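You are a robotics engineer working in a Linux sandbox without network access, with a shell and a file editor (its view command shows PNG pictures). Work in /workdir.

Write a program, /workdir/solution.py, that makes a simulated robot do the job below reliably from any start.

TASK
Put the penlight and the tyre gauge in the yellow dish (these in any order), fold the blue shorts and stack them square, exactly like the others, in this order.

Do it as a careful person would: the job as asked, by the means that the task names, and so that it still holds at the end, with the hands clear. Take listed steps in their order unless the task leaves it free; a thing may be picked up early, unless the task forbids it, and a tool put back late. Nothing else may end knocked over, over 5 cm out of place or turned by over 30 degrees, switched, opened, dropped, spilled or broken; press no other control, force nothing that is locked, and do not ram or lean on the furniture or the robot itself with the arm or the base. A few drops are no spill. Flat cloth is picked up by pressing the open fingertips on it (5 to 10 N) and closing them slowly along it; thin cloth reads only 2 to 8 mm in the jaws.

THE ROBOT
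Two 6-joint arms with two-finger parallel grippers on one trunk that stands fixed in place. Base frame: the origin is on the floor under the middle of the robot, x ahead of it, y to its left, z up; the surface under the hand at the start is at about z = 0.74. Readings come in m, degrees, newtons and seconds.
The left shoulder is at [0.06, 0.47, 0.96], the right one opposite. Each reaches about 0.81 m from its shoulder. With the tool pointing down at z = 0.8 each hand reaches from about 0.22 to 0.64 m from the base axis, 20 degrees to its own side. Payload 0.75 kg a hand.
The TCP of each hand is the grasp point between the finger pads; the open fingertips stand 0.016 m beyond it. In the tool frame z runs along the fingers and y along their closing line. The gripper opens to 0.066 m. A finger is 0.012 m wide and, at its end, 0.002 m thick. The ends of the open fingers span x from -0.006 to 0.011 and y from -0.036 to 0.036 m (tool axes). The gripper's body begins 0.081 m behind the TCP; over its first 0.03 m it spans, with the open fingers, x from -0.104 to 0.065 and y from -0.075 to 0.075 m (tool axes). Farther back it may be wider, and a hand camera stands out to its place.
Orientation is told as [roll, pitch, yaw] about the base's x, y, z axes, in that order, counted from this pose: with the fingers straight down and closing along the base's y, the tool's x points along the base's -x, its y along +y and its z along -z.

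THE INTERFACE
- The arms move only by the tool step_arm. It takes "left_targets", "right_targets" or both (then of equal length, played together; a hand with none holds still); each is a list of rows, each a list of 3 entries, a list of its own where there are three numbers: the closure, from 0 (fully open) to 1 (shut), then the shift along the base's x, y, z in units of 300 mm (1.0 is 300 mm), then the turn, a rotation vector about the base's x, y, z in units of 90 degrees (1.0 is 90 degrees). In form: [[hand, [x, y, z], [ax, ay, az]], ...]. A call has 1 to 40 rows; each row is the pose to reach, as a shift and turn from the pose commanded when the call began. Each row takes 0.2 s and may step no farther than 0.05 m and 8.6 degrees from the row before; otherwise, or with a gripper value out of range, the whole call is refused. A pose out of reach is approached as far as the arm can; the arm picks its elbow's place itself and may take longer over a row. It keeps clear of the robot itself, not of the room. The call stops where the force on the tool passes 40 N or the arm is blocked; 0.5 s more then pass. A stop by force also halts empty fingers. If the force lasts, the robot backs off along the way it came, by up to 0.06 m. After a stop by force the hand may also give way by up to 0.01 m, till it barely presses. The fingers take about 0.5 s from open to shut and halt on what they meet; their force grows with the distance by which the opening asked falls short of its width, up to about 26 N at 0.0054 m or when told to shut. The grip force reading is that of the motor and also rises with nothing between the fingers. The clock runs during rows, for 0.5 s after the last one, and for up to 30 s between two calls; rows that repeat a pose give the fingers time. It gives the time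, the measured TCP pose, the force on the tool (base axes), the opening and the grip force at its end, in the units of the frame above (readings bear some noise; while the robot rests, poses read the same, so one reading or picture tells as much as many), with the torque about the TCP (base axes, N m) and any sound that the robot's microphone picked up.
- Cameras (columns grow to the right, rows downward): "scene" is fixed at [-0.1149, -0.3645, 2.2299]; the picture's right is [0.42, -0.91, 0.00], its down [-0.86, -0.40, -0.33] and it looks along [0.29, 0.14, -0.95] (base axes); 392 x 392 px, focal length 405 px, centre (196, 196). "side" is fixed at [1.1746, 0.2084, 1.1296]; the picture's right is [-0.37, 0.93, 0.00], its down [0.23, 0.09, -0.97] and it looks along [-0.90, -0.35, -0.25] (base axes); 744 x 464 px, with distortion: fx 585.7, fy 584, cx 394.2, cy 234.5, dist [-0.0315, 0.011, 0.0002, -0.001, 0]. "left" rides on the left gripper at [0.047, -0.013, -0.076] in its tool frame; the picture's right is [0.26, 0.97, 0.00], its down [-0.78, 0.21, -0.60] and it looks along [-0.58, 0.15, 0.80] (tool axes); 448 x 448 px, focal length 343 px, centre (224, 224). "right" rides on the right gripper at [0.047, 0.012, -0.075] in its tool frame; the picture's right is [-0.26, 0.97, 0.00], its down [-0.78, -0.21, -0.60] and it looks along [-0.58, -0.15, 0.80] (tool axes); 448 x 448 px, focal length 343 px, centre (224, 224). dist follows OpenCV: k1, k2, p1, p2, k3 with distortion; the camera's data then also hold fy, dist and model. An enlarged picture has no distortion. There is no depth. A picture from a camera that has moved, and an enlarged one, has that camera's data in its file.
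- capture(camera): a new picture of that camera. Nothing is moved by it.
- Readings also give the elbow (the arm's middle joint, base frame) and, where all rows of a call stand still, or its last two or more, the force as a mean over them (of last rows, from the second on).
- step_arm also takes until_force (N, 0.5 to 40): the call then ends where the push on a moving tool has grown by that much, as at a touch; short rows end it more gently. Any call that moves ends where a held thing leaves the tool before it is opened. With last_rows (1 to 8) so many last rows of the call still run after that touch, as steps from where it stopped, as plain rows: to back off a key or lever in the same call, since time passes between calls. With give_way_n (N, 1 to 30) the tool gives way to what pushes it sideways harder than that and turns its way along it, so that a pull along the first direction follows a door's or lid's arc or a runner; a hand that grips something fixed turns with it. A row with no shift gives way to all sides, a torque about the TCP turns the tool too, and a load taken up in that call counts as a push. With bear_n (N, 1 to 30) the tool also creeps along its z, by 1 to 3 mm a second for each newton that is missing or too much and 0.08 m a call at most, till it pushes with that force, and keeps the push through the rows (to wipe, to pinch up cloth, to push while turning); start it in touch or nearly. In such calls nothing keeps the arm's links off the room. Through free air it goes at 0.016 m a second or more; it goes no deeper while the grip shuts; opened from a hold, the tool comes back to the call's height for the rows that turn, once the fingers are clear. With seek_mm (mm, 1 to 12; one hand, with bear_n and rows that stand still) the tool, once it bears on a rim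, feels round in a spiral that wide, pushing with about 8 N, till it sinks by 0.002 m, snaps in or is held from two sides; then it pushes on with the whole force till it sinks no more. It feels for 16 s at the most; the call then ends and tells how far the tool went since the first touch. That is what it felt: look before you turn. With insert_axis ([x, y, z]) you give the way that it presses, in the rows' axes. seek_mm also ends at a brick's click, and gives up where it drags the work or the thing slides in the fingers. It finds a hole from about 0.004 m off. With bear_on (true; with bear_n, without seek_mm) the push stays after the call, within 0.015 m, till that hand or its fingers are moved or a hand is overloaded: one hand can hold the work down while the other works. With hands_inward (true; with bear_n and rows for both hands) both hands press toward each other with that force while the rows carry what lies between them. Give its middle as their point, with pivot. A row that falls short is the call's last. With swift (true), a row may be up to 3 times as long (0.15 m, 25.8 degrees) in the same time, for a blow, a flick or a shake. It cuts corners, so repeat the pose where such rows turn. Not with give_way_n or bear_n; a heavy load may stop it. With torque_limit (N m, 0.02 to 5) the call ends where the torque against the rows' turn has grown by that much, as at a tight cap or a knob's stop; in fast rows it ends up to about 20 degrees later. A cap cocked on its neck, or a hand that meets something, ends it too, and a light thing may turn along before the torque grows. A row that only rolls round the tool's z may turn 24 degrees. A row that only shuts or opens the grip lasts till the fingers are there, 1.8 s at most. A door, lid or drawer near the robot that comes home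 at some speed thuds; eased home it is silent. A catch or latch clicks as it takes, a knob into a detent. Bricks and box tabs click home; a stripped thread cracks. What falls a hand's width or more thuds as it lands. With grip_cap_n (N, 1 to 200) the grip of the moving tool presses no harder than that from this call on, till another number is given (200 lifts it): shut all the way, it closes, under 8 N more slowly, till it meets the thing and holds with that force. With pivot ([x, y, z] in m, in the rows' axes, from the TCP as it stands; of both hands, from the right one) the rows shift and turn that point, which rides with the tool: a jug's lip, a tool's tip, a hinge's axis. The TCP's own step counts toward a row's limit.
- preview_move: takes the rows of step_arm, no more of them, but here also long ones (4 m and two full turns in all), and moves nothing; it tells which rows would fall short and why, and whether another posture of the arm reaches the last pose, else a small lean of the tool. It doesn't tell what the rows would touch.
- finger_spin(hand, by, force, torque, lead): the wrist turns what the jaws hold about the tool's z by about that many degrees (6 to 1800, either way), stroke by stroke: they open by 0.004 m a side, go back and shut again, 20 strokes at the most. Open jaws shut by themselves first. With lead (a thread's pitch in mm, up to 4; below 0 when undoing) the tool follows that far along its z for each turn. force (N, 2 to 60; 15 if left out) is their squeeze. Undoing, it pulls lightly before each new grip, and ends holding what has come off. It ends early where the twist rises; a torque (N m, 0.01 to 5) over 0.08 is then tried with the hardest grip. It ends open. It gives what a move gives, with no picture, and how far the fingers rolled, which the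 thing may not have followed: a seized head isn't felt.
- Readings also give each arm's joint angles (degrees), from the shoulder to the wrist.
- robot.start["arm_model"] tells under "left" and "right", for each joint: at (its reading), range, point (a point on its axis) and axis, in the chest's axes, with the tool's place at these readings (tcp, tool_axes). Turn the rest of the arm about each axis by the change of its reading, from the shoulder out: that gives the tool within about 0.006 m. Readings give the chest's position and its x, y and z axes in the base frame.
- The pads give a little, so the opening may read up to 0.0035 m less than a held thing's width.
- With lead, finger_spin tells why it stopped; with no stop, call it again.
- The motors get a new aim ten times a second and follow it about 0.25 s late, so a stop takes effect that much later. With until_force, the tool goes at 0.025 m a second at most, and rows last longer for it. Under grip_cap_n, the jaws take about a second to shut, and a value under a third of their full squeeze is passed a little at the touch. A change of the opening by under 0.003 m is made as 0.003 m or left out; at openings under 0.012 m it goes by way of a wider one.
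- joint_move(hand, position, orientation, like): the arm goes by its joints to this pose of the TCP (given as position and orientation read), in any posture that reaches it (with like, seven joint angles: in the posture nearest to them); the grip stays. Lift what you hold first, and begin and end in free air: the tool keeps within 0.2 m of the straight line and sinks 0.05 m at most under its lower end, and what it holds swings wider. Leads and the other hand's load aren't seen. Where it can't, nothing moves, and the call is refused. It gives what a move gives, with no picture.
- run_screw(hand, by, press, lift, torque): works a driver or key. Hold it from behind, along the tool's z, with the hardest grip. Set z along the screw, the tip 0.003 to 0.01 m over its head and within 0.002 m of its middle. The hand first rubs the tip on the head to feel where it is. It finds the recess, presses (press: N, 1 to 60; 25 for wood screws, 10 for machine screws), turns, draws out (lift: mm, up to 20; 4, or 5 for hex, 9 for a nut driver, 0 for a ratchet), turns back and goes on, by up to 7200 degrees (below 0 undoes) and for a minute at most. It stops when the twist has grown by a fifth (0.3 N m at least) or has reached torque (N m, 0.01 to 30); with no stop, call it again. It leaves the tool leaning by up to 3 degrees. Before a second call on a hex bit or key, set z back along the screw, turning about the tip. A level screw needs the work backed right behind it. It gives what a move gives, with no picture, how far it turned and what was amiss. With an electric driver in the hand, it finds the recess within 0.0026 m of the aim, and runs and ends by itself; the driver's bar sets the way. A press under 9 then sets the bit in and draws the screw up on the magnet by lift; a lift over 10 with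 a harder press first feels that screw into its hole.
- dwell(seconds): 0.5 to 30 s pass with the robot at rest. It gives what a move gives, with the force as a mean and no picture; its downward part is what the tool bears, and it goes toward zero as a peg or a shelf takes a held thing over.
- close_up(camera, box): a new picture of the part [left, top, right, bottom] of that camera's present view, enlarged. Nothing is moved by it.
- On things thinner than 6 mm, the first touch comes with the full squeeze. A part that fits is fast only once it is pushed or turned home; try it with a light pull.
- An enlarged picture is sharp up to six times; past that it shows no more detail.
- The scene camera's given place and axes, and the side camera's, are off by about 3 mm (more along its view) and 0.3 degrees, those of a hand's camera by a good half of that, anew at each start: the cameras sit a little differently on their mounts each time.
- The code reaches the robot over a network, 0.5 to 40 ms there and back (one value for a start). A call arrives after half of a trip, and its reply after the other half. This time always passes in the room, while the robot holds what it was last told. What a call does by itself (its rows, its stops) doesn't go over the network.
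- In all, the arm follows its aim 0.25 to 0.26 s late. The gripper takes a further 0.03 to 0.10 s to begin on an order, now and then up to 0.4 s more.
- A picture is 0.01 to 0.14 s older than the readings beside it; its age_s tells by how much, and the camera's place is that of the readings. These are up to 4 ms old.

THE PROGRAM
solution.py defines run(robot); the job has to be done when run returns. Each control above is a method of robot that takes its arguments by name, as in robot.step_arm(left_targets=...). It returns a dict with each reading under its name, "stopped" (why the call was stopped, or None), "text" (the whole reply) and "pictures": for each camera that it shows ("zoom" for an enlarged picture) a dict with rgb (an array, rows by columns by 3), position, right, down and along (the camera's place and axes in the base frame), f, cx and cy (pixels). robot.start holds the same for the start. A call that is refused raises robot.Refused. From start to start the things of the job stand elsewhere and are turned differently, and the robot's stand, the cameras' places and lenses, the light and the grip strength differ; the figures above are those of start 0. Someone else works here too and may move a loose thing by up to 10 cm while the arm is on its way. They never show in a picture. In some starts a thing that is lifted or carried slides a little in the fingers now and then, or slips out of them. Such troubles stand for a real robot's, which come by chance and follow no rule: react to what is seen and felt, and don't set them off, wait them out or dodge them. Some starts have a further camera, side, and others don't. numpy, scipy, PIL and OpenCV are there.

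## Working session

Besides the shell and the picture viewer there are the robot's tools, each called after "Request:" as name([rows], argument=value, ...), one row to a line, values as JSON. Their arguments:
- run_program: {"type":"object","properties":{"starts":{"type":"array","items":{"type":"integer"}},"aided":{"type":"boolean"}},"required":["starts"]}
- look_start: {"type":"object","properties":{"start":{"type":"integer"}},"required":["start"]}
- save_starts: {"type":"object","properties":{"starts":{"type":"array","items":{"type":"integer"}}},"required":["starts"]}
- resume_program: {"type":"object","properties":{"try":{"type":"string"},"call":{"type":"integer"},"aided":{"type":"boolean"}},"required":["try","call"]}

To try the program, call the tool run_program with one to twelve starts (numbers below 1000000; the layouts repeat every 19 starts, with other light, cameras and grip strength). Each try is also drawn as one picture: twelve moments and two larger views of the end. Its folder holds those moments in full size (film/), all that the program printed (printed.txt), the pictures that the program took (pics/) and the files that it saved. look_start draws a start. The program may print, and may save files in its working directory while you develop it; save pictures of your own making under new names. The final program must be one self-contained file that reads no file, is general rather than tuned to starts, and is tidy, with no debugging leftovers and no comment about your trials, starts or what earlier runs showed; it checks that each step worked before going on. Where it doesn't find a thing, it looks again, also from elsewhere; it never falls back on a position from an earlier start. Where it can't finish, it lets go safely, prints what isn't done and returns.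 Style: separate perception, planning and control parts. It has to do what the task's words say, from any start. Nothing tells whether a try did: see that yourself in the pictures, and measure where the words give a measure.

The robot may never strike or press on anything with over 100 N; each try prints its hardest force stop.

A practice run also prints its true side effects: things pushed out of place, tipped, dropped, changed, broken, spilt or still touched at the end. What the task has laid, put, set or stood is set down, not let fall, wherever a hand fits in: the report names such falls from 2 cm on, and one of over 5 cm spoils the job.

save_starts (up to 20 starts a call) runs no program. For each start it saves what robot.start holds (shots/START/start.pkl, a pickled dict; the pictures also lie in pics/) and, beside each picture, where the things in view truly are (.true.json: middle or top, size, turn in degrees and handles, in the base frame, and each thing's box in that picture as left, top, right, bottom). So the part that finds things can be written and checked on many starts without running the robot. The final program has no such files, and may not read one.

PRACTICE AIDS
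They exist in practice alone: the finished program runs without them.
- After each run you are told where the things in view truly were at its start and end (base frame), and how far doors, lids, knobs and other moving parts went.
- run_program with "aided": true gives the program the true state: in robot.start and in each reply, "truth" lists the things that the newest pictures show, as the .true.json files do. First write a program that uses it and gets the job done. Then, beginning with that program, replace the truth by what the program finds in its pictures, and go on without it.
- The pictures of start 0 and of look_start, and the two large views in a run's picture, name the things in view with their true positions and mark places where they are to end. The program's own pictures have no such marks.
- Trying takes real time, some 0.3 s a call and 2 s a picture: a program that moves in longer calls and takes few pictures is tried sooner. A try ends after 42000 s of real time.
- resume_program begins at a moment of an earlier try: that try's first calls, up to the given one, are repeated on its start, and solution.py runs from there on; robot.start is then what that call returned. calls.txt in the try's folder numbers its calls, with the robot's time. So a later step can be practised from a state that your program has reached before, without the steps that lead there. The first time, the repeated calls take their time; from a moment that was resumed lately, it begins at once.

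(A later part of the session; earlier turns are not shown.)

View /workdir/view/a.png

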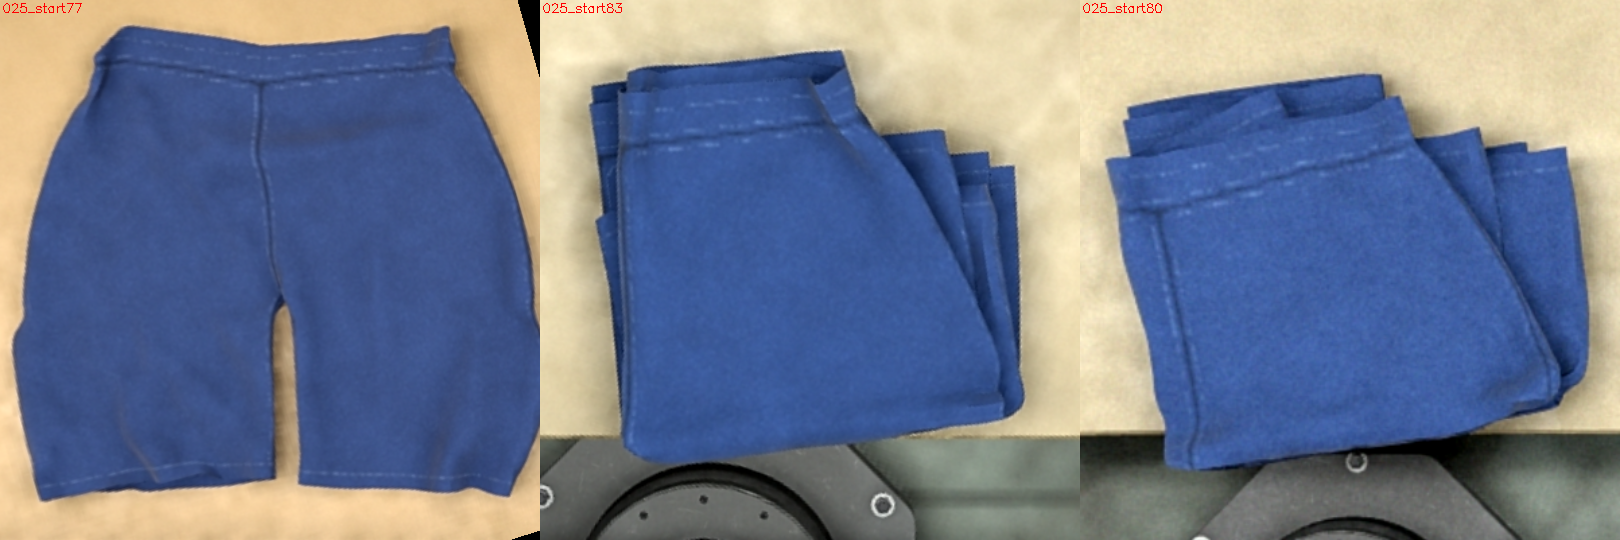

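```bash
cd /workdir && wc -l src/* dev/*.py && cat src/a_geometry.py && cat src/c_control.py
```

```text
   296 src/a_geometry.py
   231 src/a_plans.py
    71 src/b_cloth.py
   227 src/b_perception.py
   274 src/c_control.py
   218 src/d_things.py
   236 src/d_tshorts.py
    53 dev/dbg.py
    16 dev/ds_c.py
    15 dev/e1.py
    14 dev/e10.py
    38 dev/e11.py
     6 dev/e12.py
    10 dev/e13.py
    10 dev/e14.py
    23 dev/e15.py
    13 dev/e16.py
    13 dev/e17.py
    13 dev/e18.py
    16 dev/e2.py
    14 dev/e3.py
    32 dev/e4.py
    28 dev/e5.py
    53 dev/e6.py
    69 dev/e7.py
    79 dev/e8.py
    33 dev/e9.py
     4 dev/ed.py
    29 dev/fake.py
     5 dev/ft11.py
    15 dev/ft12.py
    19 dev/ft13.py
    21 dev/ft16.py
    21 dev/ft17.py
    12 dev/ft8.py
     5 dev/ft9.py
     1 dev/ids.py
    18 dev/kin_test.py
    17 dev/lib.py
   173 dev/lib0.py
    14 dev/mark.py
    13 dev/rows.py
    19 dev/show.py
    31 dev/stages.py
     9 dev/t_c.py
    10 dev/t_corner.py
    18 dev/t_dish.py
     9 dev/t_pile.py
     7 dev/t_plan.py
    12 dev/t_push.py
    14 dev/t_things.py
    27 dev/t_tow.py
     6 dev/t_x.py
    29 dev/util.py
     6 dev/wrap.py
  2665 total
"""Puts the penlight and the tyre gauge in the dish, then folds the shorts onto their pile."""
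from collections import namedtuple

import cv2
import numpy as np
from scipy import ndimage, optimize
from scipy.spatial.transform import Rotation

# ----------------------------------------------------------------------------
# Geometry
# ----------------------------------------------------------------------------

TABLE = 0.74
HANDS = ("left", "right")
SIDE = {"left": 1.0, "right": -1.0}
SHOULDER = {"left": np.array([0.06, 0.47, 0.96]), "right": np.array([0.06, -0.47, 0.96])}
UPPER_ARM, FOREARM, WRIST = 0.306, 0.300, 0.200
FINGERTIP = 0.016
FULL_OPENING = 0.066
DOWN = np.diag([-1.0, 1.0, -1.0])
UP = np.array([0.0, 0.0, 1.0])

# Folded shorts, from the corner where both folds meet; the waistband lies ahead and the legs' ends to the right.
FOLDED = np.array([(0, 0), (0.272, 0), (0.272, -0.19), (0.198, -0.21), (0.198, -0.30), (0.04, -0.285), (0, -0.267)])
PILE_TOP = TABLE + 0.032
LENGTH = 0.455
# Shorts halved lengthwise, from the waist end of the fold.
HALVED = np.array([(0, 0), (0.46, 0), (0.46, 0.30), (0.27, 0.275), (0.05, 0.20), (0, 0.19)])


class Setback(Exception):
    """A step could not be done as planned."""


def unit(vector):
    vector = np.asarray(vector, float)
    return vector / max(np.linalg.norm(vector), 1e-9)


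def heading(vector):
    return float(np.degrees(np.arctan2(vector[1], vector[0])))


def direction(angle):
    return np.array([np.cos(np.radians(angle)), np.sin(np.radians(angle))])


def left_of(vector):
    return np.array([-vector[1], vector[0]])


def wrapped(angle, period=360.0):
    return (angle + period / 2) % period - period / 2


def distance(a, b):
    return float(np.linalg.norm(np.asarray(a)[:2] - np.asarray(b)[:2]))


def at(point, z):
    return np.array([point[0], point[1], z], float)


def bearing(hand, point):
    """Direction in which the arm points when it reaches for this point."""
    return heading(np.asarray(point)[:2] - SHOULDER[hand][:2])


class Frame(namedtuple("Frame", "origin angle")):
    """A place and heading on the table; local points are (ahead, to the left)."""

    def world(self, points):
        ahead = direction(self.angle)
        return np.asarray(self.origin) + np.asarray(points, float) @ np.array([ahead, left_of(ahead)])

    def local(self, points):
        ahead = direction(self.angle)
        return (np.asarray(points, float)[..., :2] - self.origin) @ np.array([ahead, left_of(ahead)]).T


def along_outline(corners, spacing=0.006):
    """Points at even spacing round a polygon."""
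    return np.vstack([np.linspace(a, b, max(int(distance(a, b) / spacing), 1), endpoint=False)
                      for a, b in zip(corners, np.roll(corners, -1, axis=0))])


def rectangle(length, width):
    return np.array([(-1, -1), (1, -1), (1, 1), (-1, 1)]) * (length / 2, width / 2)


def tool_axes(yaw, tilt=0.0, towards=0.0):
    """Tool turned by yaw, whose fingers then lean by tilt towards a heading. Takes arrays."""
    yaw, tilt, towards = np.radians(np.broadcast_arrays(yaw, tilt, towards))
    zero = np.zeros_like(yaw, float)
    lean = Rotation.from_rotvec(np.stack([tilt * np.sin(towards), -tilt * np.cos(towards), zero], -1))
    turn = Rotation.from_rotvec(np.stack([zero, zero, yaw], -1))
    return (lean * turn).as_matrix() @ DOWN


def yaw_of(axes):
    """The tool's turn about the vertical, apart from its lean."""
    _, _, z, w = Rotation.from_matrix(axes @ DOWN).as_quat()
    return wrapped(2 * np.degrees(np.arctan2(z, w)))


def tilt_of(axes):
    """How far the tool leans about its closing line."""
    return -np.degrees(np.arcsin(axes[2, 0]))


def angle_between(axes, other):
    trace = np.sum(axes * other, axis=(-1, -2))
    return np.degrees(np.arccos(np.clip((trace - 1) / 2, -1, 1)))


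# ----------------------------------------------------------------------------
# Planning: poses that the arms can take
# ----------------------------------------------------------------------------

Goal = namedtuple("Goal", "position axes closure", defaults=(None, None, None))
Posture = namedtuple("Posture", "slack roll elbow wrist")

# Balls (x, y, z, radius in the tool frame) that enclose a gripper.
GRIPPER_BALLS = np.array([
    [0, 0, -0.01, 0.030], [0, 0, -0.05, 0.040], [0, 0.05, -0.095, 0.035], [0, -0.05, -0.095, 0.035],
    [0.04, 0, -0.095, 0.030], [-0.08, 0, -0.11, 0.040], [0, 0, -0.14, 0.050], [0, 0, -0.20, 0.050]])
BODY_CORNERS = np.array([(x, y, -0.081) for x, y in ((-0.104, 0.03), (-0.104, -0.03), (0.065, 0), (0, 0.075), (0, -0.075))])
PLATFORM_EDGE = 0.185


def posture(hand, position, axes):
    """The arm's elbow and wrist at a tool pose, and how many degrees are left to its nearest limit."""
    wrist = np.asarray(position) - WRIST * axes[..., 2]
    offset = wrist - SHOULDER[hand]
    out, up = np.hypot(offset[..., 0], offset[..., 1]), offset[..., 2]
    stretch = np.hypot(out, up)
    cosine = (UPPER_ARM ** 2 + stretch ** 2 - FOREARM ** 2) / (2 * UPPER_ARM * stretch)
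    upper = np.arctan2(out, up) - np.arccos(np.clip(cosine, -1, 1))
    fore = np.arctan2(out - UPPER_ARM * np.sin(upper), up - UPPER_ARM * np.cos(upper))
    radial = offset * [1, 1, 0] / out[..., None]
    across = np.cross(UP, radial)
    along = radial * np.sin(fore)[..., None] + UP * np.cos(fore)[..., None]
    local = np.stack([np.cross(across, along), across, along], -2) @ axes
    bend = np.degrees(np.arccos(np.clip(local[..., 2, 2], -1, 1)))
    twist = np.degrees(np.arctan2(local[..., 1, 2], local[..., 0, 2]))
    roll = np.degrees(np.arctan2(local[..., 2, 1], -local[..., 2, 0]))
    shoulder = np.degrees(upper) - 11.3
    slack = np.min([(0.603 - stretch) / 0.002, 70 - shoulder, 175 - np.degrees(fore) + shoulder,
                    126 - bend, bend - 12, 110 - np.abs(twist), 168 - np.abs(roll)], axis=0)
    elbow = SHOULDER[hand] + UPPER_ARM * (radial * np.sin(upper)[..., None] + UP * np.cos(upper)[..., None])
    return Posture(slack, roll, elbow, wrist)


def arm_balls(hand, position, axes):
    _, _, elbow, wrist = posture(hand, position, axes)
    centres = [position + axes @ ball[:3] for ball in GRIPPER_BALLS]
    centres += [wrist + share * (elbow - wrist) for share in (0.2, 0.4, 0.6, 0.8)]
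    return np.stack(centres, -2), np.append(GRIPPER_BALLS[:, 3], [0.045] * 4)


def clearance(left_position, left_axes, right_position, right_axes):
    """Free space between the arms, for each left orientation (rows) and each right one (columns)."""
    left, radii = arm_balls("left", left_position, left_axes)
    right, _ = arm_balls("right", right_position, right_axes)
    gaps = np.linalg.norm(left[:, None, :, None] - right[None, :, None, :], axis=-1)
    return (gaps - radii[:, None] - radii).min(axis=(2, 3))


SHARES = (0.2, 0.4, 0.6, 0.8)
LEANS = np.array([(0, 0)] + [(tilt, towards) for tilt in range(5, 100, 5) for towards in range(0, 360, 15)], float)


def blend(start, end, share):
    """The pose a share of the way between two others."""
    turn = Rotation.from_matrix(end.axes @ start.axes.T).as_rotvec()
    return Goal(start.position + share * (end.position - start.position),
                Rotation.from_rotvec(share * turn).as_matrix() @ start.axes)


def carry_options(hand, position, yaw, lean=(0.0, 0.0), before=None):
    """Orientations that reach a position in free air, with their costs."""
    turns = np.repeat([0.0, -15, 15, -35, 35], len(LEANS))
    leans = np.tile(LEANS, (5, 1))
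    axes = tool_axes(yaw + turns, leans[:, 0], leans[:, 1])
    wanted = tool_axes(yaw, *lean)
    cost = angle_between(axes, wanted) + 0.5 * np.abs(turns)
    slack = posture(hand, position, axes).slack
    cost += 2.0 * np.clip(7 - slack, 0, None)
    if before is not None:
        cost += 0.25 * angle_between(axes, before.axes)
        on_the_way = [posture(hand, *blend(before, Goal(position, axes), share)[:2]).slack for share in SHARES]
        cost += 1.5 * np.clip(4 - np.min(on_the_way, axis=0), 0, 20)
    usable = (slack > 1) & (lowest_body_height(position, axes) > TABLE + 0.012)
    return axes[usable], cost[usable]


def body_corners(position, axes):
    """Corners of the gripper's body where it begins, behind the fingers."""
    return np.asarray(position)[..., None, :] + BODY_CORNERS @ np.swapaxes(axes, -1, -2)


def lowest_body_height(position, axes):
    return body_corners(position, axes)[..., 2].min(axis=-1)


def pinch_options(hand, point, line, freedom, later_turn=0.0, tilt=0.0):
    """Orientations with level fingertips on a point, closing within freedom of a line, with their costs."""
    turns, flips, tilts = (grid.ravel() for grid in np.meshgrid(
        np.arange(-freedom, freedom + 1, 5.0), (0.0, 180.0), np.arange(-48, 49, 4.0)))
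    yaws = line - 90 + turns + flips
    axes = tool_axes(yaws, tilts, yaws)
    tcp = np.asarray(point) - FINGERTIP * axes[..., 2]
    slack = np.min([posture(hand, tcp + rise * UP, axes).slack for rise in (-0.02, 0.07)], axis=0)
    cost = np.abs(turns) + 0.5 * np.abs(tilts - tilt) + 0.05 * np.abs(wrapped(yaws - bearing(hand, point)))
    cost += 1.5 * np.clip(8 - slack, 0, None)
    room = body_corners(tcp, axes)[..., 0].min(axis=-1) - PLATFORM_EDGE
    cost += 600 * np.clip(0.008 - room, 0, None) + 100 * (room < 0)
    usable = (slack > 1) & (lowest_body_height(tcp, axes) > point[2] + 0.012)
    usable &= np.abs(posture(hand, tcp, axes).roll - later_turn) < 165
    return axes[usable], cost[usable]


def path_options(hand, points, way=None):
    """Orientations in which the fingertips can follow a path, with their costs; to push, they point the way."""
    leans = LEANS[LEANS[:, 0] <= 55]
    axes = tool_axes(np.mean([bearing(hand, point) for point in points]), leans[:, 0], leans[:, 1])
    tools = [point - FINGERTIP * axes[..., 2] for point in points]
    slack = np.min([posture(hand, tool + rise * UP, axes).slack for tool in tools for rise in (-0.02, 0.06)], axis=0)
    room = np.min([body_corners(tool, axes)[..., 0].min(axis=-1) for tool in tools], axis=0) - PLATFORM_EDGE
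    body = body_corners(tools[0], axes) - points[0]
    usable = (slack > 1) & (room > 0) & (body[..., 2].min(axis=-1) > 0.012)
    cost = leans[:, 0]
    if way is not None:
        lead = np.degrees(np.arctan2(axes[:, :2, 2] @ way, -axes[:, 2, 2]))
        usable &= (lead > 12) & (body[..., 2].min(axis=-1) > 0.03) & ((body[..., :2] @ way < 0) | (body[..., 2] > 0.075)).all(axis=-1)
        cost = 0.2 * cost + np.clip(30 - lead, 0, None)
    return axes[usable], (cost + 3 * np.clip(8 - slack, 0, None))[usable]


def choose_orientations(positions, options, gap=0.02):
    """The cheapest orientation for each hand, such that the arms keep apart."""
    for hand, (axes, _) in options.items():
        if not len(axes):
            raise Setback(f"the {hand} hand does not reach {np.round(positions[hand], 2)}")
    for stride in (1, 4, 16):
        best = {hand: np.argsort(cost)[:60 * stride:stride] for hand, (_, cost) in options.items()}
        left, right = (options[hand][0][best[hand]] for hand in HANDS)
        free = clearance(positions["left"], left, positions["right"], right)
        cost = options["left"][1][best["left"]][:, None] + options["right"][1][best["right"]]
        cost = cost + 400 * np.clip(2 * gap - free, 0, None) + np.where(free > gap, 0, np.inf)
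        if np.isfinite(cost.min()):
            row, column = np.unravel_index(np.argmin(cost), cost.shape)
            return {"left": left[row], "right": right[column]}
    raise Setback("the hands would meet")


def arc(hand, start, end, bulge=0.0):
    """Points on the way between two others, round the shoulder."""
    radii, bearings = ([measure(point) for point in (start, end)] for measure in (
        lambda point: distance(point, SHOULDER[hand]), lambda point: bearing(hand, point)))
    return [SHOULDER[hand][:2] + (np.interp(share, (0, 1), radii) + bulge * np.sin(np.pi * share))
            * direction(np.interp(share, (0, 1), bearings)) for share in SHARES]


def poses_along(hand, start, goal, points, height):
    """Poses that lead from one pose to another by way of points, at a height at least."""
    ends = (start, goal)
    bearings = [bearing(hand, pose.position) for pose in ends]
    rolls = [posture(hand, pose.position, pose.axes).roll for pose in ends]
    turn = wrapped(yaw_of(goal.axes) - yaw_of(start.axes))
    turn += 360 * np.round((bearings[1] - bearings[0] - rolls[1] + rolls[0] - turn) / 360)
    poses = []
    for share, point in zip(SHARES, points):
        position = at(point, max(height, np.interp(share, (0, 1), [pose.position[2] for pose in ends])))
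        fingers = (1 - share) * start.axes[:, 2] + share * goal.axes[:, 2]
        lean = (np.degrees(np.arctan2(np.linalg.norm(fingers[:2]), -fingers[2])), heading(fingers))
        axes, cost = carry_options(hand, position, yaw_of(start.axes) + share * turn, lean)
        if not len(axes):
            raise Setback(f"the {hand} hand finds no way to {np.round(goal.position, 2)}")
        poses.append(Goal(position, axes[np.argmin(cost)], goal.closure))
    return poses + [goal._replace(position=at(goal.position, max(goal.position[2], height - 0.05))), goal]


def free_ways(starts, goals):
    """Poses for each hand that has a goal, on a way that keeps clear of the other hand."""
    choices = []
    for height, bulge in ((0.16, 0.0), (0.17, -0.08), (0.10, 0.03), (0.08, 0.08)):
        ways = {hand: poses_along(hand, starts[hand], goal, arc(hand, starts[hand].position, goal.position, bulge),
                                  TABLE + height) for hand, goal in goals.items()}
        waypoints = [dict(zip(ways, poses)) for poses in zip(*ways.values())]
        pairs = [[{**starts, **waypoint}[hand] for hand in HANDS] for waypoint in waypoints]
        choices.append((min(clearance(left.position, left.axes[None], right.position, right.axes[None]).item()
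                            for left, right in pairs), waypoints))
        if choices[-1][0] > 0.02:
            break
    return max(choices, key=lambda choice: choice[0])[1]


# ----------------------------------------------------------------------------
# Control
# ----------------------------------------------------------------------------

ROW_STEP, ROW_TURN = 0.048, 8.0
SHUT = 1.0


def closure_for(opening):
    return float(np.clip(1 - opening / FULL_OPENING, 0, 1))


class Arms:
    """Moves the arms through absolute poses and keeps track of what they were told."""

    def __init__(self, robot):
        self.robot = robot
        self.readings = robot.start if "left_position" in robot.start else robot.dwell(seconds=0.5)
        self.aim = {hand: Goal(self.position(hand), self.axes(hand), closure_for(self.opening(hand))) for hand in HANDS}
        self.parked_error = {}

    def position(self, hand):
        return np.array(self.readings[hand + "_position"])

    def axes(self, hand):
        return Rotation.from_euler("xyz", self.readings[hand + "_orientation"], degrees=True).as_matrix() @ DOWN

    def force(self, hand):
        return np.array(self.readings[hand + "_contact_force"])

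    def opening(self, hand):
        return self.readings[hand + "_opening"]

    def grip_force(self, hand):
        return self.readings[hand + "_grip_force"]

    def error(self, hand):
        return self.position(hand) - self.aim[hand].position

    def move(self, *waypoints, step=ROW_STEP, hold=0, **options):
        """Goes through waypoints, each a Goal per hand. Tells whether the last was reached."""
        hands = [hand for hand in HANDS if any(hand in waypoint for waypoint in waypoints)]
        rows = [{hand: self.aim[hand] for hand in hands}]
        for waypoint in waypoints:
            rows += self._rows_between(rows[-1], waypoint, step)
        rows = rows[1:] + rows[-1:] * hold
        return all(self._play(rows[first:first + 40], options) for first in range(0, len(rows), 40))

    @staticmethod
    def _rows_between(start, waypoint, step):
        end = {hand: Goal(*(old if new is None else new for old, new in zip(goal, waypoint.get(hand, Goal()))))
               for hand, goal in start.items()}
        count = int(np.ceil(max(max(np.linalg.norm(end[hand].position - goal.position) / step,
                                    angle_between(end[hand].axes, goal.axes) / ROW_TURN, 1) for hand, goal in start.items())))
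        return [{hand: blend(goal, end[hand], share)._replace(closure=goal.closure + share * (end[hand].closure - goal.closure))
                 for hand, goal in start.items()} for share in np.arange(1, count + 1) / count]

    def _play(self, rows, options):
        targets = {}
        for hand in rows[0]:
            origin = self.aim[hand]
            targets[hand + "_targets"] = [
                [float(np.clip(row[hand].closure, 0, 1)), ((row[hand].position - origin.position) / 0.3).tolist(),
                 (Rotation.from_matrix(row[hand].axes @ origin.axes.T).as_rotvec() / (np.pi / 2)).tolist()]
                for row in rows]
        self.readings = self.robot.step_arm(**targets, **options)
        reached = not self.readings["stopped"] and "out of reach" not in self.readings["text"]
        for hand, goal in rows[-1].items():
            self.aim[hand] = goal if reached else Goal(self.position(hand), self.axes(hand), goal.closure)
        return reached

    def orient(self, positions, options):
        """Picks orientations for some hands that keep them clear of each other and of a hand that holds still."""
        still = {hand: self.aim[hand] for hand in HANDS if hand not in options}
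        return choose_orientations({**positions, **{hand: aim.position for hand, aim in still.items()}},
                                   {**options, **{hand: (aim.axes[None], np.zeros(1)) for hand, aim in still.items()}})

    def carry(self, *places, **options):
        """Goes through places, each a (position, yaw[, lean]) per hand, leaning the tool as the reach demands."""
        waypoints = []
        for place in places:
            before = waypoints[-1] if waypoints else self.aim
            positions = {hand: np.array(wish[0], float) for hand, wish in place.items()}
            axes = self.orient(positions, {
                hand: carry_options(hand, positions[hand], *wish[1:], before=before[hand]) for hand, wish in place.items()})
            waypoints.append({hand: Goal(positions[hand], axes[hand]) for hand in place})
        return self.move(*waypoints, **options)

    def travel(self, goals):
        """Takes hands to poses by way of free air."""
        if all(distance(self.aim[hand].position, goal.position) < 0.07
               and angle_between(self.aim[hand].axes, goal.axes) < 60 for hand, goal in goals.items()):
            return self.move(goals)
        return self.move(*free_ways(self.aim, goals))

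    def shift(self, offsets, closure=None, **options):
        return self.move({hand: Goal(self.aim[hand].position + offset, None, closure)
                          for hand, offset in offsets.items()}, **options)

    def settle(self, positions, tolerance=0.004):
        """Brings the hands to positions as they are read, against the joints' friction."""
        for _ in range(3):
            offsets = {hand: position - self.position(hand) for hand, position in positions.items()}
            if max(map(np.linalg.norm, offsets.values())) < tolerance or not self.shift(offsets):
                break

    def set_closure(self, hands, *closures, **options):
        return self.move(*({hand: Goal(closure=closure) for hand in hands} for closure in closures), **options)

    def withdraw(self, hands, height=0.07):
        """Draws the hands back along their fingers."""
        return self.shift({hand: -height * self.aim[hand].axes[:, 2] + 0.02 * UP for hand in hands})

    def park(self, hands=HANDS):
        """Swings empty hands out of the scene camera's view of the table."""
        places = {hand: SHOULDER[hand] + (0.05, 0.26 * SIDE[hand], 0.04) for hand in hands}
        goals = {hand: Goal(place, tool_axes(45.0 * SIDE[hand])) for hand, place in places.items()
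                 if distance(self.aim[hand].position, place) > 0.06}
        if goals and self.travel(goals):
            for hand in goals:
                self._allow_for_creep(hand)

    def _allow_for_creep(self, hand):
        """Bearing on something shifts the robot's own aim, which shows as a changed error at the parking place."""
        creep = self.error(hand) - self.parked_error.setdefault(hand, self.error(hand))
        if np.linalg.norm(creep) > 0.01:
            self.aim[hand] = self.aim[hand]._replace(position=self.aim[hand].position + creep)


Pinch = namedtuple("Pinch", "point line opening freedom", defaults=(0.045, 40))


class Hands:
    """Takes hold of things and of cloth, and lets them go."""

    PRESS = 11.0
    GRIP = 28.0

    def __init__(self, arms):
        self.arms = arms

    def hover(self, pinches, later_turn=0.0, height=0.04, setback=0.0):
        """Brings the fingers over the points, closing along the lines."""
        arms = self.arms
        axes = arms.orient({hand: pinch.point + FINGERTIP * UP for hand, pinch in pinches.items()}, {
            hand: pinch_options(hand, pinch.point, pinch.line, pinch.freedom, later_turn) for hand, pinch in pinches.items()})
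        goals = {}
        for hand, pinch in pinches.items():
            position = pinch.point + height * UP + axes[hand] @ (setback, 0, -FINGERTIP)
            goals[hand] = Goal(position, axes[hand], None if pinch.opening is None else closure_for(pinch.opening))
        return arms.travel(goals)

    def fingertips(self, hand):
        return self.arms.position(hand) + FINGERTIP * self.arms.axes(hand)[:, 2]

    def tool_place(self, hand, point):
        """Where the tool stands when its fingertips are at a point."""
        return point - FINGERTIP * self.arms.axes(hand)[:, 2]

    def lower(self, hand, point, clear=0.035):
        """Takes the fingertips to a point from straight above, or until they touch; tells how far above it they end."""
        arms, place = self.arms, self.tool_place(hand, point)
        arms.settle({hand: place + clear * UP}, 0.003)
        arms.shift({hand: place - arms.position(hand) + 0.005 * UP}, step=0.012)
        for _ in range(8):
            offset = place - arms.position(hand)
            if offset[2] > -0.002 or arms.force(hand)[2] > 6 or not arms.shift({hand: np.clip(offset, -0.006, 0.006)}):
                break
        if arms.force(hand)[2] > 6:
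            arms.shift({hand: 0.003 * UP})
        return arms.position(hand)[2] - place[2]

    def shut(self, hands):
        if not self.arms.set_closure(hands, SHUT, grip_cap_n=self.GRIP):
            self.arms.set_closure(hands, SHUT)

    def let_go(self, hand, margin=0.008):
        """Opens just enough to free a thing and rises off it."""
        self.arms.set_closure([hand], closure_for(self.arms.opening(hand) + margin))
        self.arms.withdraw([hand])

    def press(self, points, force=PRESS):
        """Presses the fingertips on the cloth."""
        arms = self.arms
        stiffness = {hand: np.interp(distance(point, SHOULDER[hand]), [0.35, 0.5, 0.7], [1800, 1200, 550])
                     for hand, point in points.items()}
        aim = {hand: self.tool_place(hand, point) - arms.error(hand) * [0.7, 0.7, 0] - force / stiffness[hand] * UP
               for hand, point in points.items()}
        arms.move({hand: Goal(at(aim[hand], arms.aim[hand].position[2])) for hand in aim},
                  {hand: Goal(aim[hand] + 0.018 * UP) for hand in aim}, {hand: Goal(aim[hand]) for hand in aim}, step=0.02)
        for _ in range(5):
            missing = {hand: force - arms.force(hand)[2] for hand in aim if arms.force(hand)[2] < force - 1.5}
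            if not missing or not arms.shift({hand: -min((lack + 1) / stiffness[hand], 0.015) * UP for hand, lack in missing.items()}):
                break

    def pinch(self, points, least=0.001, deeper=None):
        """Gathers cloth under the hovering fingers, and tells whether each hand holds at least this thickness."""
        arms, thin = self.arms, dict(points)
        opened = {hand: Goal(closure=arms.aim[hand].closure) for hand in points}
        for force in (self.PRESS, self.PRESS + 3, self.PRESS + 3)[:3 if deeper else 1]:
            if force > self.PRESS:
                arms.move({hand: opened[hand] for hand in thin}, {
                    hand: Goal(self.tool_place(hand, point) + 0.045 * UP) for hand, point in thin.items()})
                thin = {hand: point + at(deeper[hand], 0) for hand, point in thin.items()}
            self.press(thin, force)
            self.shut(thin)
            self.tighten(thin)
            thin = {hand: point for hand, point in thin.items() if arms.opening(hand) < least}
            if not thin:
                break
        arms.move({hand: Goal(arms.position(hand) + 0.025 * UP) for hand in points}, step=0.02)
        return not thin and all(map(self.holds_cloth, points))

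    def approach(self, hand, path, height, way=None):
        """Brings the shut fingers over the start of a path, in a posture that can follow it."""
        axes = self.arms.orient({hand: path[0] + FINGERTIP * UP}, {hand: path_options(hand, path, way)})[hand]
        self.arms.travel({hand: Goal(path[0] + height * UP - FINGERTIP * axes[:, 2], axes, 0.9)})

    def drag(self, hand, path, force=6.0):
        """Presses the fingers on something flat and takes it along a path."""
        arms = self.arms
        self.approach(hand, path, 0.045)
        self.press({hand: path[0]}, force + 3)
        lead = arms.aim[hand].position - at(self.fingertips(hand) - path[0], 0) - path[0]
        arms.move(*({hand: Goal(point + lead)} for point in path[1:]), step=0.025, bear_n=force)
        arms.shift({hand: at(path[-1] - self.fingertips(hand), 0)}, bear_n=force)
        arms.withdraw([hand], 0.09)

    def push(self, hand, start, end):
        """Moves the fingertips just above the table from one point to another, and tells where they got."""
        arms, way = self.arms, at(unit((end - start)[:2]), 0)
        self.approach(hand, [start, end], 0.08, way[:2])
        self.lower(hand, start, 0.06)
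        arms.shift({hand: at(end - self.fingertips(hand) - 0.004 * way, 0)}, step=0.02)
        for _ in range(3):
            offset = end - self.fingertips(hand)
            if offset @ way < 0.002 or not arms.shift({hand: at(offset, max(offset[2], -0.004))}):
                break
        reached = self.fingertips(hand)
        arms.shift({hand: -0.035 * way + 0.01 * UP})
        arms.withdraw([hand], 0.09)
        return reached

    def holds_cloth(self, hand):
        return 0.001 < self.arms.opening(hand) < 0.025

    def holds_thing(self, hand):
        return 0.012 < self.arms.opening(hand) < 0.036

    def tighten(self, hands):
        weak = [hand for hand in hands if self.holds_cloth(hand) and self.arms.grip_force(hand) < 15]
        if weak:
            self.arms.set_closure(weak, 0.95, SHUT)

    def span(self):
        return float(np.linalg.norm(self.arms.position("left") - self.arms.position("right")))

    def stretch(self, longest, pull=7.5):
        """Moves the hands apart until the cloth is taut, and gives the span."""
        arms = self.arms
        while self.span() < longest:
            apart = unit(arms.position("left") - arms.position("right"))
            if (arms.force("right") - arms.force("left")) @ apart / 2 > pull:
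                arms.shift({hand: -0.004 * SIDE[hand] * apart for hand in HANDS})
                break
            if not arms.shift({hand: 0.012 * SIDE[hand] * apart for hand in HANDS}):
                break
        return self.span()

    def release(self, hands, opening=0.045):
        self.arms.set_closure(hands, closure_for(opening))
        self.arms.withdraw(hands, 0.06)
```

```bash
cd /workdir && cat src/d_tshorts.py
```

```text
# ----------------------------------------------------------------------------
# The job: the shorts
# ----------------------------------------------------------------------------

class Folder:
    """Shakes the shorts out, folds them twice and stacks them."""

    def __init__(self, workplace, line):
        self.workplace = workplace
        self.arms, self.hands, self.cameras = workplace.arms, workplace.hands, workplace.cameras
        self.front = workplace.table.front
        self.line = line

    # Shaking out

    def pinch_tip(self, hand, tip, z, inset, line, freedom):
        """Pinches a corner of the cloth, placed more exactly by the hand's own camera."""
        self.hands.hover({hand: Pinch(at(tip.point + inset * tip.inward, z), line, 0.045, freedom)}, height=0.05)
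        seen = tip_near(self.cameras.hand_view(hand, tip.point, 0.07, z + 0.005), tip.point)
        if seen and self.hands.pinch({hand: at(seen.point + inset * tip.inward, z)}):
            return True
        self.hands.release([hand])
        return False

    def take_corner_from_tray(self):
        for _ in range(4):
            tray = self.workplace.look_at_tray()
            view = self.cameras.top_view(tray.frame.origin, 0.2, TABLE + 0.012, 0.0012)
            cloth = largest_patch(view.coloured("blue"))
            tips = cloth_tips(view, cloth, view.seen, 0.014)
            if tips:
                tip = max(tips, key=lambda tip: tray.frame.local(tip.point) @ (-0.35, 1))
                tip = tip._replace(inward=unit(view.points[cloth].mean(axis=0) - tip.point))
                if self.pinch_tip("left", tip, TABLE + 0.007, 0.026, tray.frame.angle + 90, 10):
                    return
        raise Setback("the shorts do not come out of the tray")

    def trail_from_corner(self, twist):
        """Lets the shorts hang from the left hand and draws them sideways onto the table."""
        x = max(0.34, self.workplace.table.near + 0.05)
        start = SHOULDER["left"][1] - np.sqrt(0.63 ** 2 - (x - SHOULDER["left"][0]) ** 2)
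        end = leftmost_reach(x + 0.13, 0.685) + 0.08

        def place(position, lean):
            return {"left": (position, bearing("left", position) + twist, (lean, bearing("left", position)))}

        self.arms.carry(place((x, start, TABLE + 0.63), 85), hold=3)
        self.arms.carry(place((x, start + 0.02, TABLE + 0.53), 60), place((x + 0.01, end, TABLE + 0.285), 0))

    def second_corner(self):
        """The waistband's other end, where it lies free beyond the trailing cloth, or None."""
        hand = self.arms.position("left")
        view = self.cameras.top_view(hand[:2] + (0.08, -0.08), 0.18, TABLE + 0.01, 0.0015)
        tips = [tip for tip in cloth_tips(view, view.coloured("blue"), view.warmth() > 0.4 * self.workplace.warmth)
                if 0.285 < np.linalg.norm(at(tip.point, view.z) - hand) < 0.345 and tip.point[0] > hand[0] + 0.04
                and distance(tip.point, SHOULDER["right"]) < 0.73]
        return max(tips, key=lambda tip: tip.sharpness, default=None)

    def spread_waistband(self):
        """From a hold on one end of the waistband to a taut hold on both."""
        arms, hands = self.arms, self.hands
        arms.carry({"left": (at(arms.position("left"), TABLE + 0.36), yaw_of(arms.aim["left"].axes))})
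        hands.tighten(["left"])
        arms.carry({"left": ((0.5, 0.25, TABLE + 0.65), -25, (60, -25))})
        for twist in (15, 60, -40, -100, 15, 160, 35, -20):
            if not hands.holds_cloth("left"):
                break
            self.trail_from_corner(twist)
            tip = self.second_corner()
            if tip and self.pinch_tip("right", tip, TABLE + 0.004, 0.017, heading(tip.inward) - 35, 40):
                if self.hang_by_waist():
                    return
                arms.set_closure(["right"], closure_for(0.045))
            arms.park(["right"])
        raise Setback("the waistband is not found")

    def hang_by_waist(self):
        """Lifts both pinches, and tells whether they are a waistband's width apart."""
        self.arms.carry({hand: ((0.46, 0.14 * SIDE[hand], TABLE + 0.56), -20 * SIDE[hand]) for hand in HANDS})
        span = self.hands.stretch(0.38)
        return 0.29 < span < 0.37 and all(map(self.hands.holds_cloth, HANDS))

    def lay_flat(self):
        """Draws the shorts out on the table, legs first and waist farthest."""
        frame, half = Frame(np.array([0.0, self.line]), 0.0), self.hands.span() / 2
        stations = outward_lay(max(self.workplace.table.near + 0.025, 0.24), room_ahead(frame, half, FAR_REACH + 0.01))
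        self.lay(two_handed(frame, half, stations, {"left": -20, "right": 20}))

    def lay(self, places):
        """Takes what hangs from both hands to a first place, lets it settle and lays it through the others."""
        for _ in range(3):
            laid = self.arms.carry(places[0], hold=4) and self.arms.carry(*places[1:], step=0.035)
            if not all(map(self.hands.holds_cloth, HANDS)):
                raise Setback("the shorts slip out of the fingers")
            if laid:
                return
        raise Setback("the arms do not get through the laying")

    # Folding lengthwise

    def hems_from_above(self):
        view = self.cameras.top_view((self.front + 0.2, self.line), 0.33, TABLE + 0.005)
        return inner_hem_corners(view, self.workplace.cloth_in(view)[0], Frame(np.array([self.front + 0.05, self.line]), 180.0))

    def take_hems(self, corners):
        """Pinches the inner corners of both legs together, first closing the gap between them."""
        arms, hands = self.arms, self.hands
        for _ in range(5):
            middle = corners.mean(axis=0)
            skew = np.clip(np.degrees(np.arctan2(corners[0, 0] - corners[1, 0], 0.06)), -30, 30)
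            hands.hover({"right": Pinch(at(middle + (0.018, 0), TABLE + 0.004), 90 + skew, FULL_OPENING, 10)}, 90, height=0.06)
            view = self.cameras.hand_view("right", middle, 0.1, TABLE + 0.005)
            seen = inner_hem_corners(view, view.coloured("blue"), Frame(middle, 180.0))
            corners = corners if seen is None else seen
            if distance(corners.mean(axis=0), middle) > 0.025:
                continue
            gap = corners[1, 1] - corners[0, 1]
            point = at(corners.mean(axis=0) + (0.018, 0), TABLE + 0.004)
            if gap > 0.022:
                hands.press({"right": point})
                arms.set_closure(["right"], closure_for(max(FULL_OPENING + 0.008 - gap, 0.025)))
                arms.settle({"right": hands.tool_place("right", point) + 0.04 * UP}, 0.02)
                corners = corners.mean(axis=0) + [(0, -0.004), (0, 0.004)]
            elif hands.pinch({"right": point}):
                return True
            else:
                hands.release(["right"])
        return False

    def draw_waist_near(self):
        """Raises the hems until the waistband's middle has come within the left hand's reach."""
        yaw = yaw_of(self.arms.aim["right"].axes)
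        for height in (0.15, 0.19, 0.23, 0.27):
            self.arms.carry({"right": ((0.24, self.line + 0.03, TABLE + height), yaw)}, step=0.03)
            view = self.cameras.top_view((0.5, self.line), 0.3, TABLE + 0.005)
            waist = far_edge(view, self.workplace.cloth_in(view)[0])
            if distance(waist.origin, SHOULDER["left"]) < FAR_REACH - 0.01:
                break
        return waist

    def take_waist_middle(self, waist):
        point = at(waist.world((-0.03, 0)), TABLE + 0.004)
        self.hands.hover({"left": Pinch(point, waist.angle + 90, 0.045, 20)}, 90, height=0.06)
        return self.hands.pinch({"left": point}, 0.0038, {"left": -0.01 * direction(waist.angle)})

    def take_centre_line(self):
        """From a hold on the waistband's ends to a hold on its middle and on the legs' inner corners."""
        self.lay_flat()
        self.hems_from_above()
        self.hands.release(HANDS)
        self.arms.park()
        corners = self.hems_from_above()
        if corners is None or not self.take_hems(corners) or not self.take_waist_middle(self.draw_waist_near()):
            raise Setback("the shorts do not lie flat")

    def halve(self):
        """Lifts the shorts by their centre line and lays them down doubled, across the table."""
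        arms, hands = self.arms, self.hands
        yaws = {hand: wrapped(yaw_of(arms.aim[hand].axes) + 90) for hand in HANDS}
        lay = Frame(np.array([max(self.workplace.table.near + 0.03, 0.275), 0.0]), 0.0)
        arms.carry(*(two_handed(Frame(np.array([x, self.line]), angle), half, [(0, height)], yaws)[0]
                     for x, angle, half, height in ((0.41, -70, 0.16, 0.27), (0.44, -35, 0.18, 0.33), (0.5, 0, 0.19, 0.37))))
        half = hands.stretch(0.45) / 2
        self.lay_inwards(lay, half, yaws, 0.285)
        hands.release(HANDS)
        arms.park()
        return lay.world((0.12, 0))

    def lay_inwards(self, frame, half, yaws, drop, ground=TABLE, run_up=0.17):
        """Lays what hangs from both hands so that it reaches ahead of a frame."""
        self.lay(two_handed(frame, half, inward_lay(drop, min(drop + run_up, room_ahead(frame, half, 0.745))), yaws, ground))

    # Folding across

    def look_at(self, outline, centre, angle):
        view = self.cameras.top_view(centre, 0.33, TABLE + 0.01)
        cloth, pile = self.workplace.cloth_in(view)
        frame, misfit = fit_garment(view, cloth, outline, (angle,), pile)
        return view, cloth, frame, misfit

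    def fold_across(self, centre):
        """Lifts the halved shorts by both ends of the cross fold, lays them down and slides them aside."""
        arms, hands = self.arms, self.hands
        view, cloth, strip, misfit = self.look_at(HALVED, centre, -90)
        if misfit > 0.014:
            raise Setback("the shorts are not halved neatly")
        across = left_of(direction(strip.angle))
        waist = 0.1 - run_end(view, cloth, strip.world((0.1, 0.1)), -direction(strip.angle), 0.15)
        inside = strip.world((waist + FOLDED[1, 0] - 0.004, 0.13))
        points = {hand: inside - SIDE[hand] * across * (run_end(view, cloth, inside, -SIDE[hand] * across, 0.18) - 0.024)
                  for hand in HANDS}
        hands.hover({hand: Pinch(at(points[hand], TABLE + 0.007), strip.angle, 0.056, 60) for hand in HANDS}, -90, height=0.05)
        if not hands.pinch({hand: at(points[hand], TABLE + 0.007) for hand in HANDS}, 0.0042,
                           {hand: 0.012 * SIDE[hand] * across for hand in HANDS}):
            raise Setback("the cross fold is not caught")
        yaws = {hand: yaw_of(arms.aim[hand].axes) - strip.angle - 180 for hand in HANDS}
        half = hands.span() / 2
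        middle = (points["left"] + points["right"]) / 2
        arms.carry(*(two_handed(Frame(middle + (ahead, 0), angle), half, [(0, height)], yaws)[0]
                     for ahead, angle, height in ((0, 90, 0.2), (0.015, 75, 0.31), (0.045, 45, 0.33), (0.09, 0, 0.34))))
        half = hands.stretch(0.28) / 2
        self.lay_inwards(Frame(np.array([self.front + 0.04, 0.02]), 0.0), half, yaws, 0.265)
        aside = Frame(np.array([self.front + 0.02, 0.235]), 5.0)
        arms.carry(*two_handed(aside, half, [(0, 0.03)], yaws), step=0.03)
        hands.release(HANDS)
        arms.park()
        return aside

    # Stacking

    def stack(self, aside):
        arms, hands, pile = self.arms, self.hands, self.workplace.pile
        view, cloth, pack, misfit = self.look_at(FOLDED, aside.world((0.1, 0)), aside.angle)
        ahead = direction(pack.angle)
        points = {}
        for hand, side in (("left", -0.025), ("right", -0.24)):
            inside = pack.world((0.06, side))
            points[hand] = inside - ahead * (run_end(view, cloth, inside, -ahead, 0.12) - 0.016)
        hands.hover({hand: Pinch(at(points[hand], TABLE + 0.008), pack.angle, 0.056, 35) for hand in HANDS}, height=0.05)
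        if not hands.pinch({hand: at(points[hand], TABLE + 0.008) for hand in HANDS}, 0.0045, {hand: 0.004 * ahead for hand in HANDS}):
            raise Setback("the pack is not caught")
        yaws = {hand: yaw_of(arms.aim[hand].axes) - pack.angle for hand in HANDS}
        half = distance(*points.values()) / 2
        held = Frame((points["left"] + points["right"]) / 2, pack.angle)
        arms.carry(*two_handed(held, half, [(0.02, 0.1), (0.05, 0.25), (0.05, 0.34)], yaws))
        lay = Frame(pile.world((0.026, pack.local(held.origin)[1])), pile.angle)
        arms.carry(*two_handed(lay, half, [(0.2, 0.37)], yaws))
        half = hands.stretch(0.28) / 2
        self.lay_inwards(lay, half, yaws, 0.265, PILE_TOP, 0.11)
        arms.settle({hand: place[0] for hand, place in two_handed(lay, half, [(0, 0.03)], yaws, PILE_TOP)[0].items()}, 0.006)
        self.cameras.top_view(pile.world(PILE_MIDDLE), 0.27, PILE_TOP)
        hands.release(HANDS)
        arms.park()
        self.cameras.top_view(pile.world(PILE_MIDDLE), 0.27, PILE_TOP)
```

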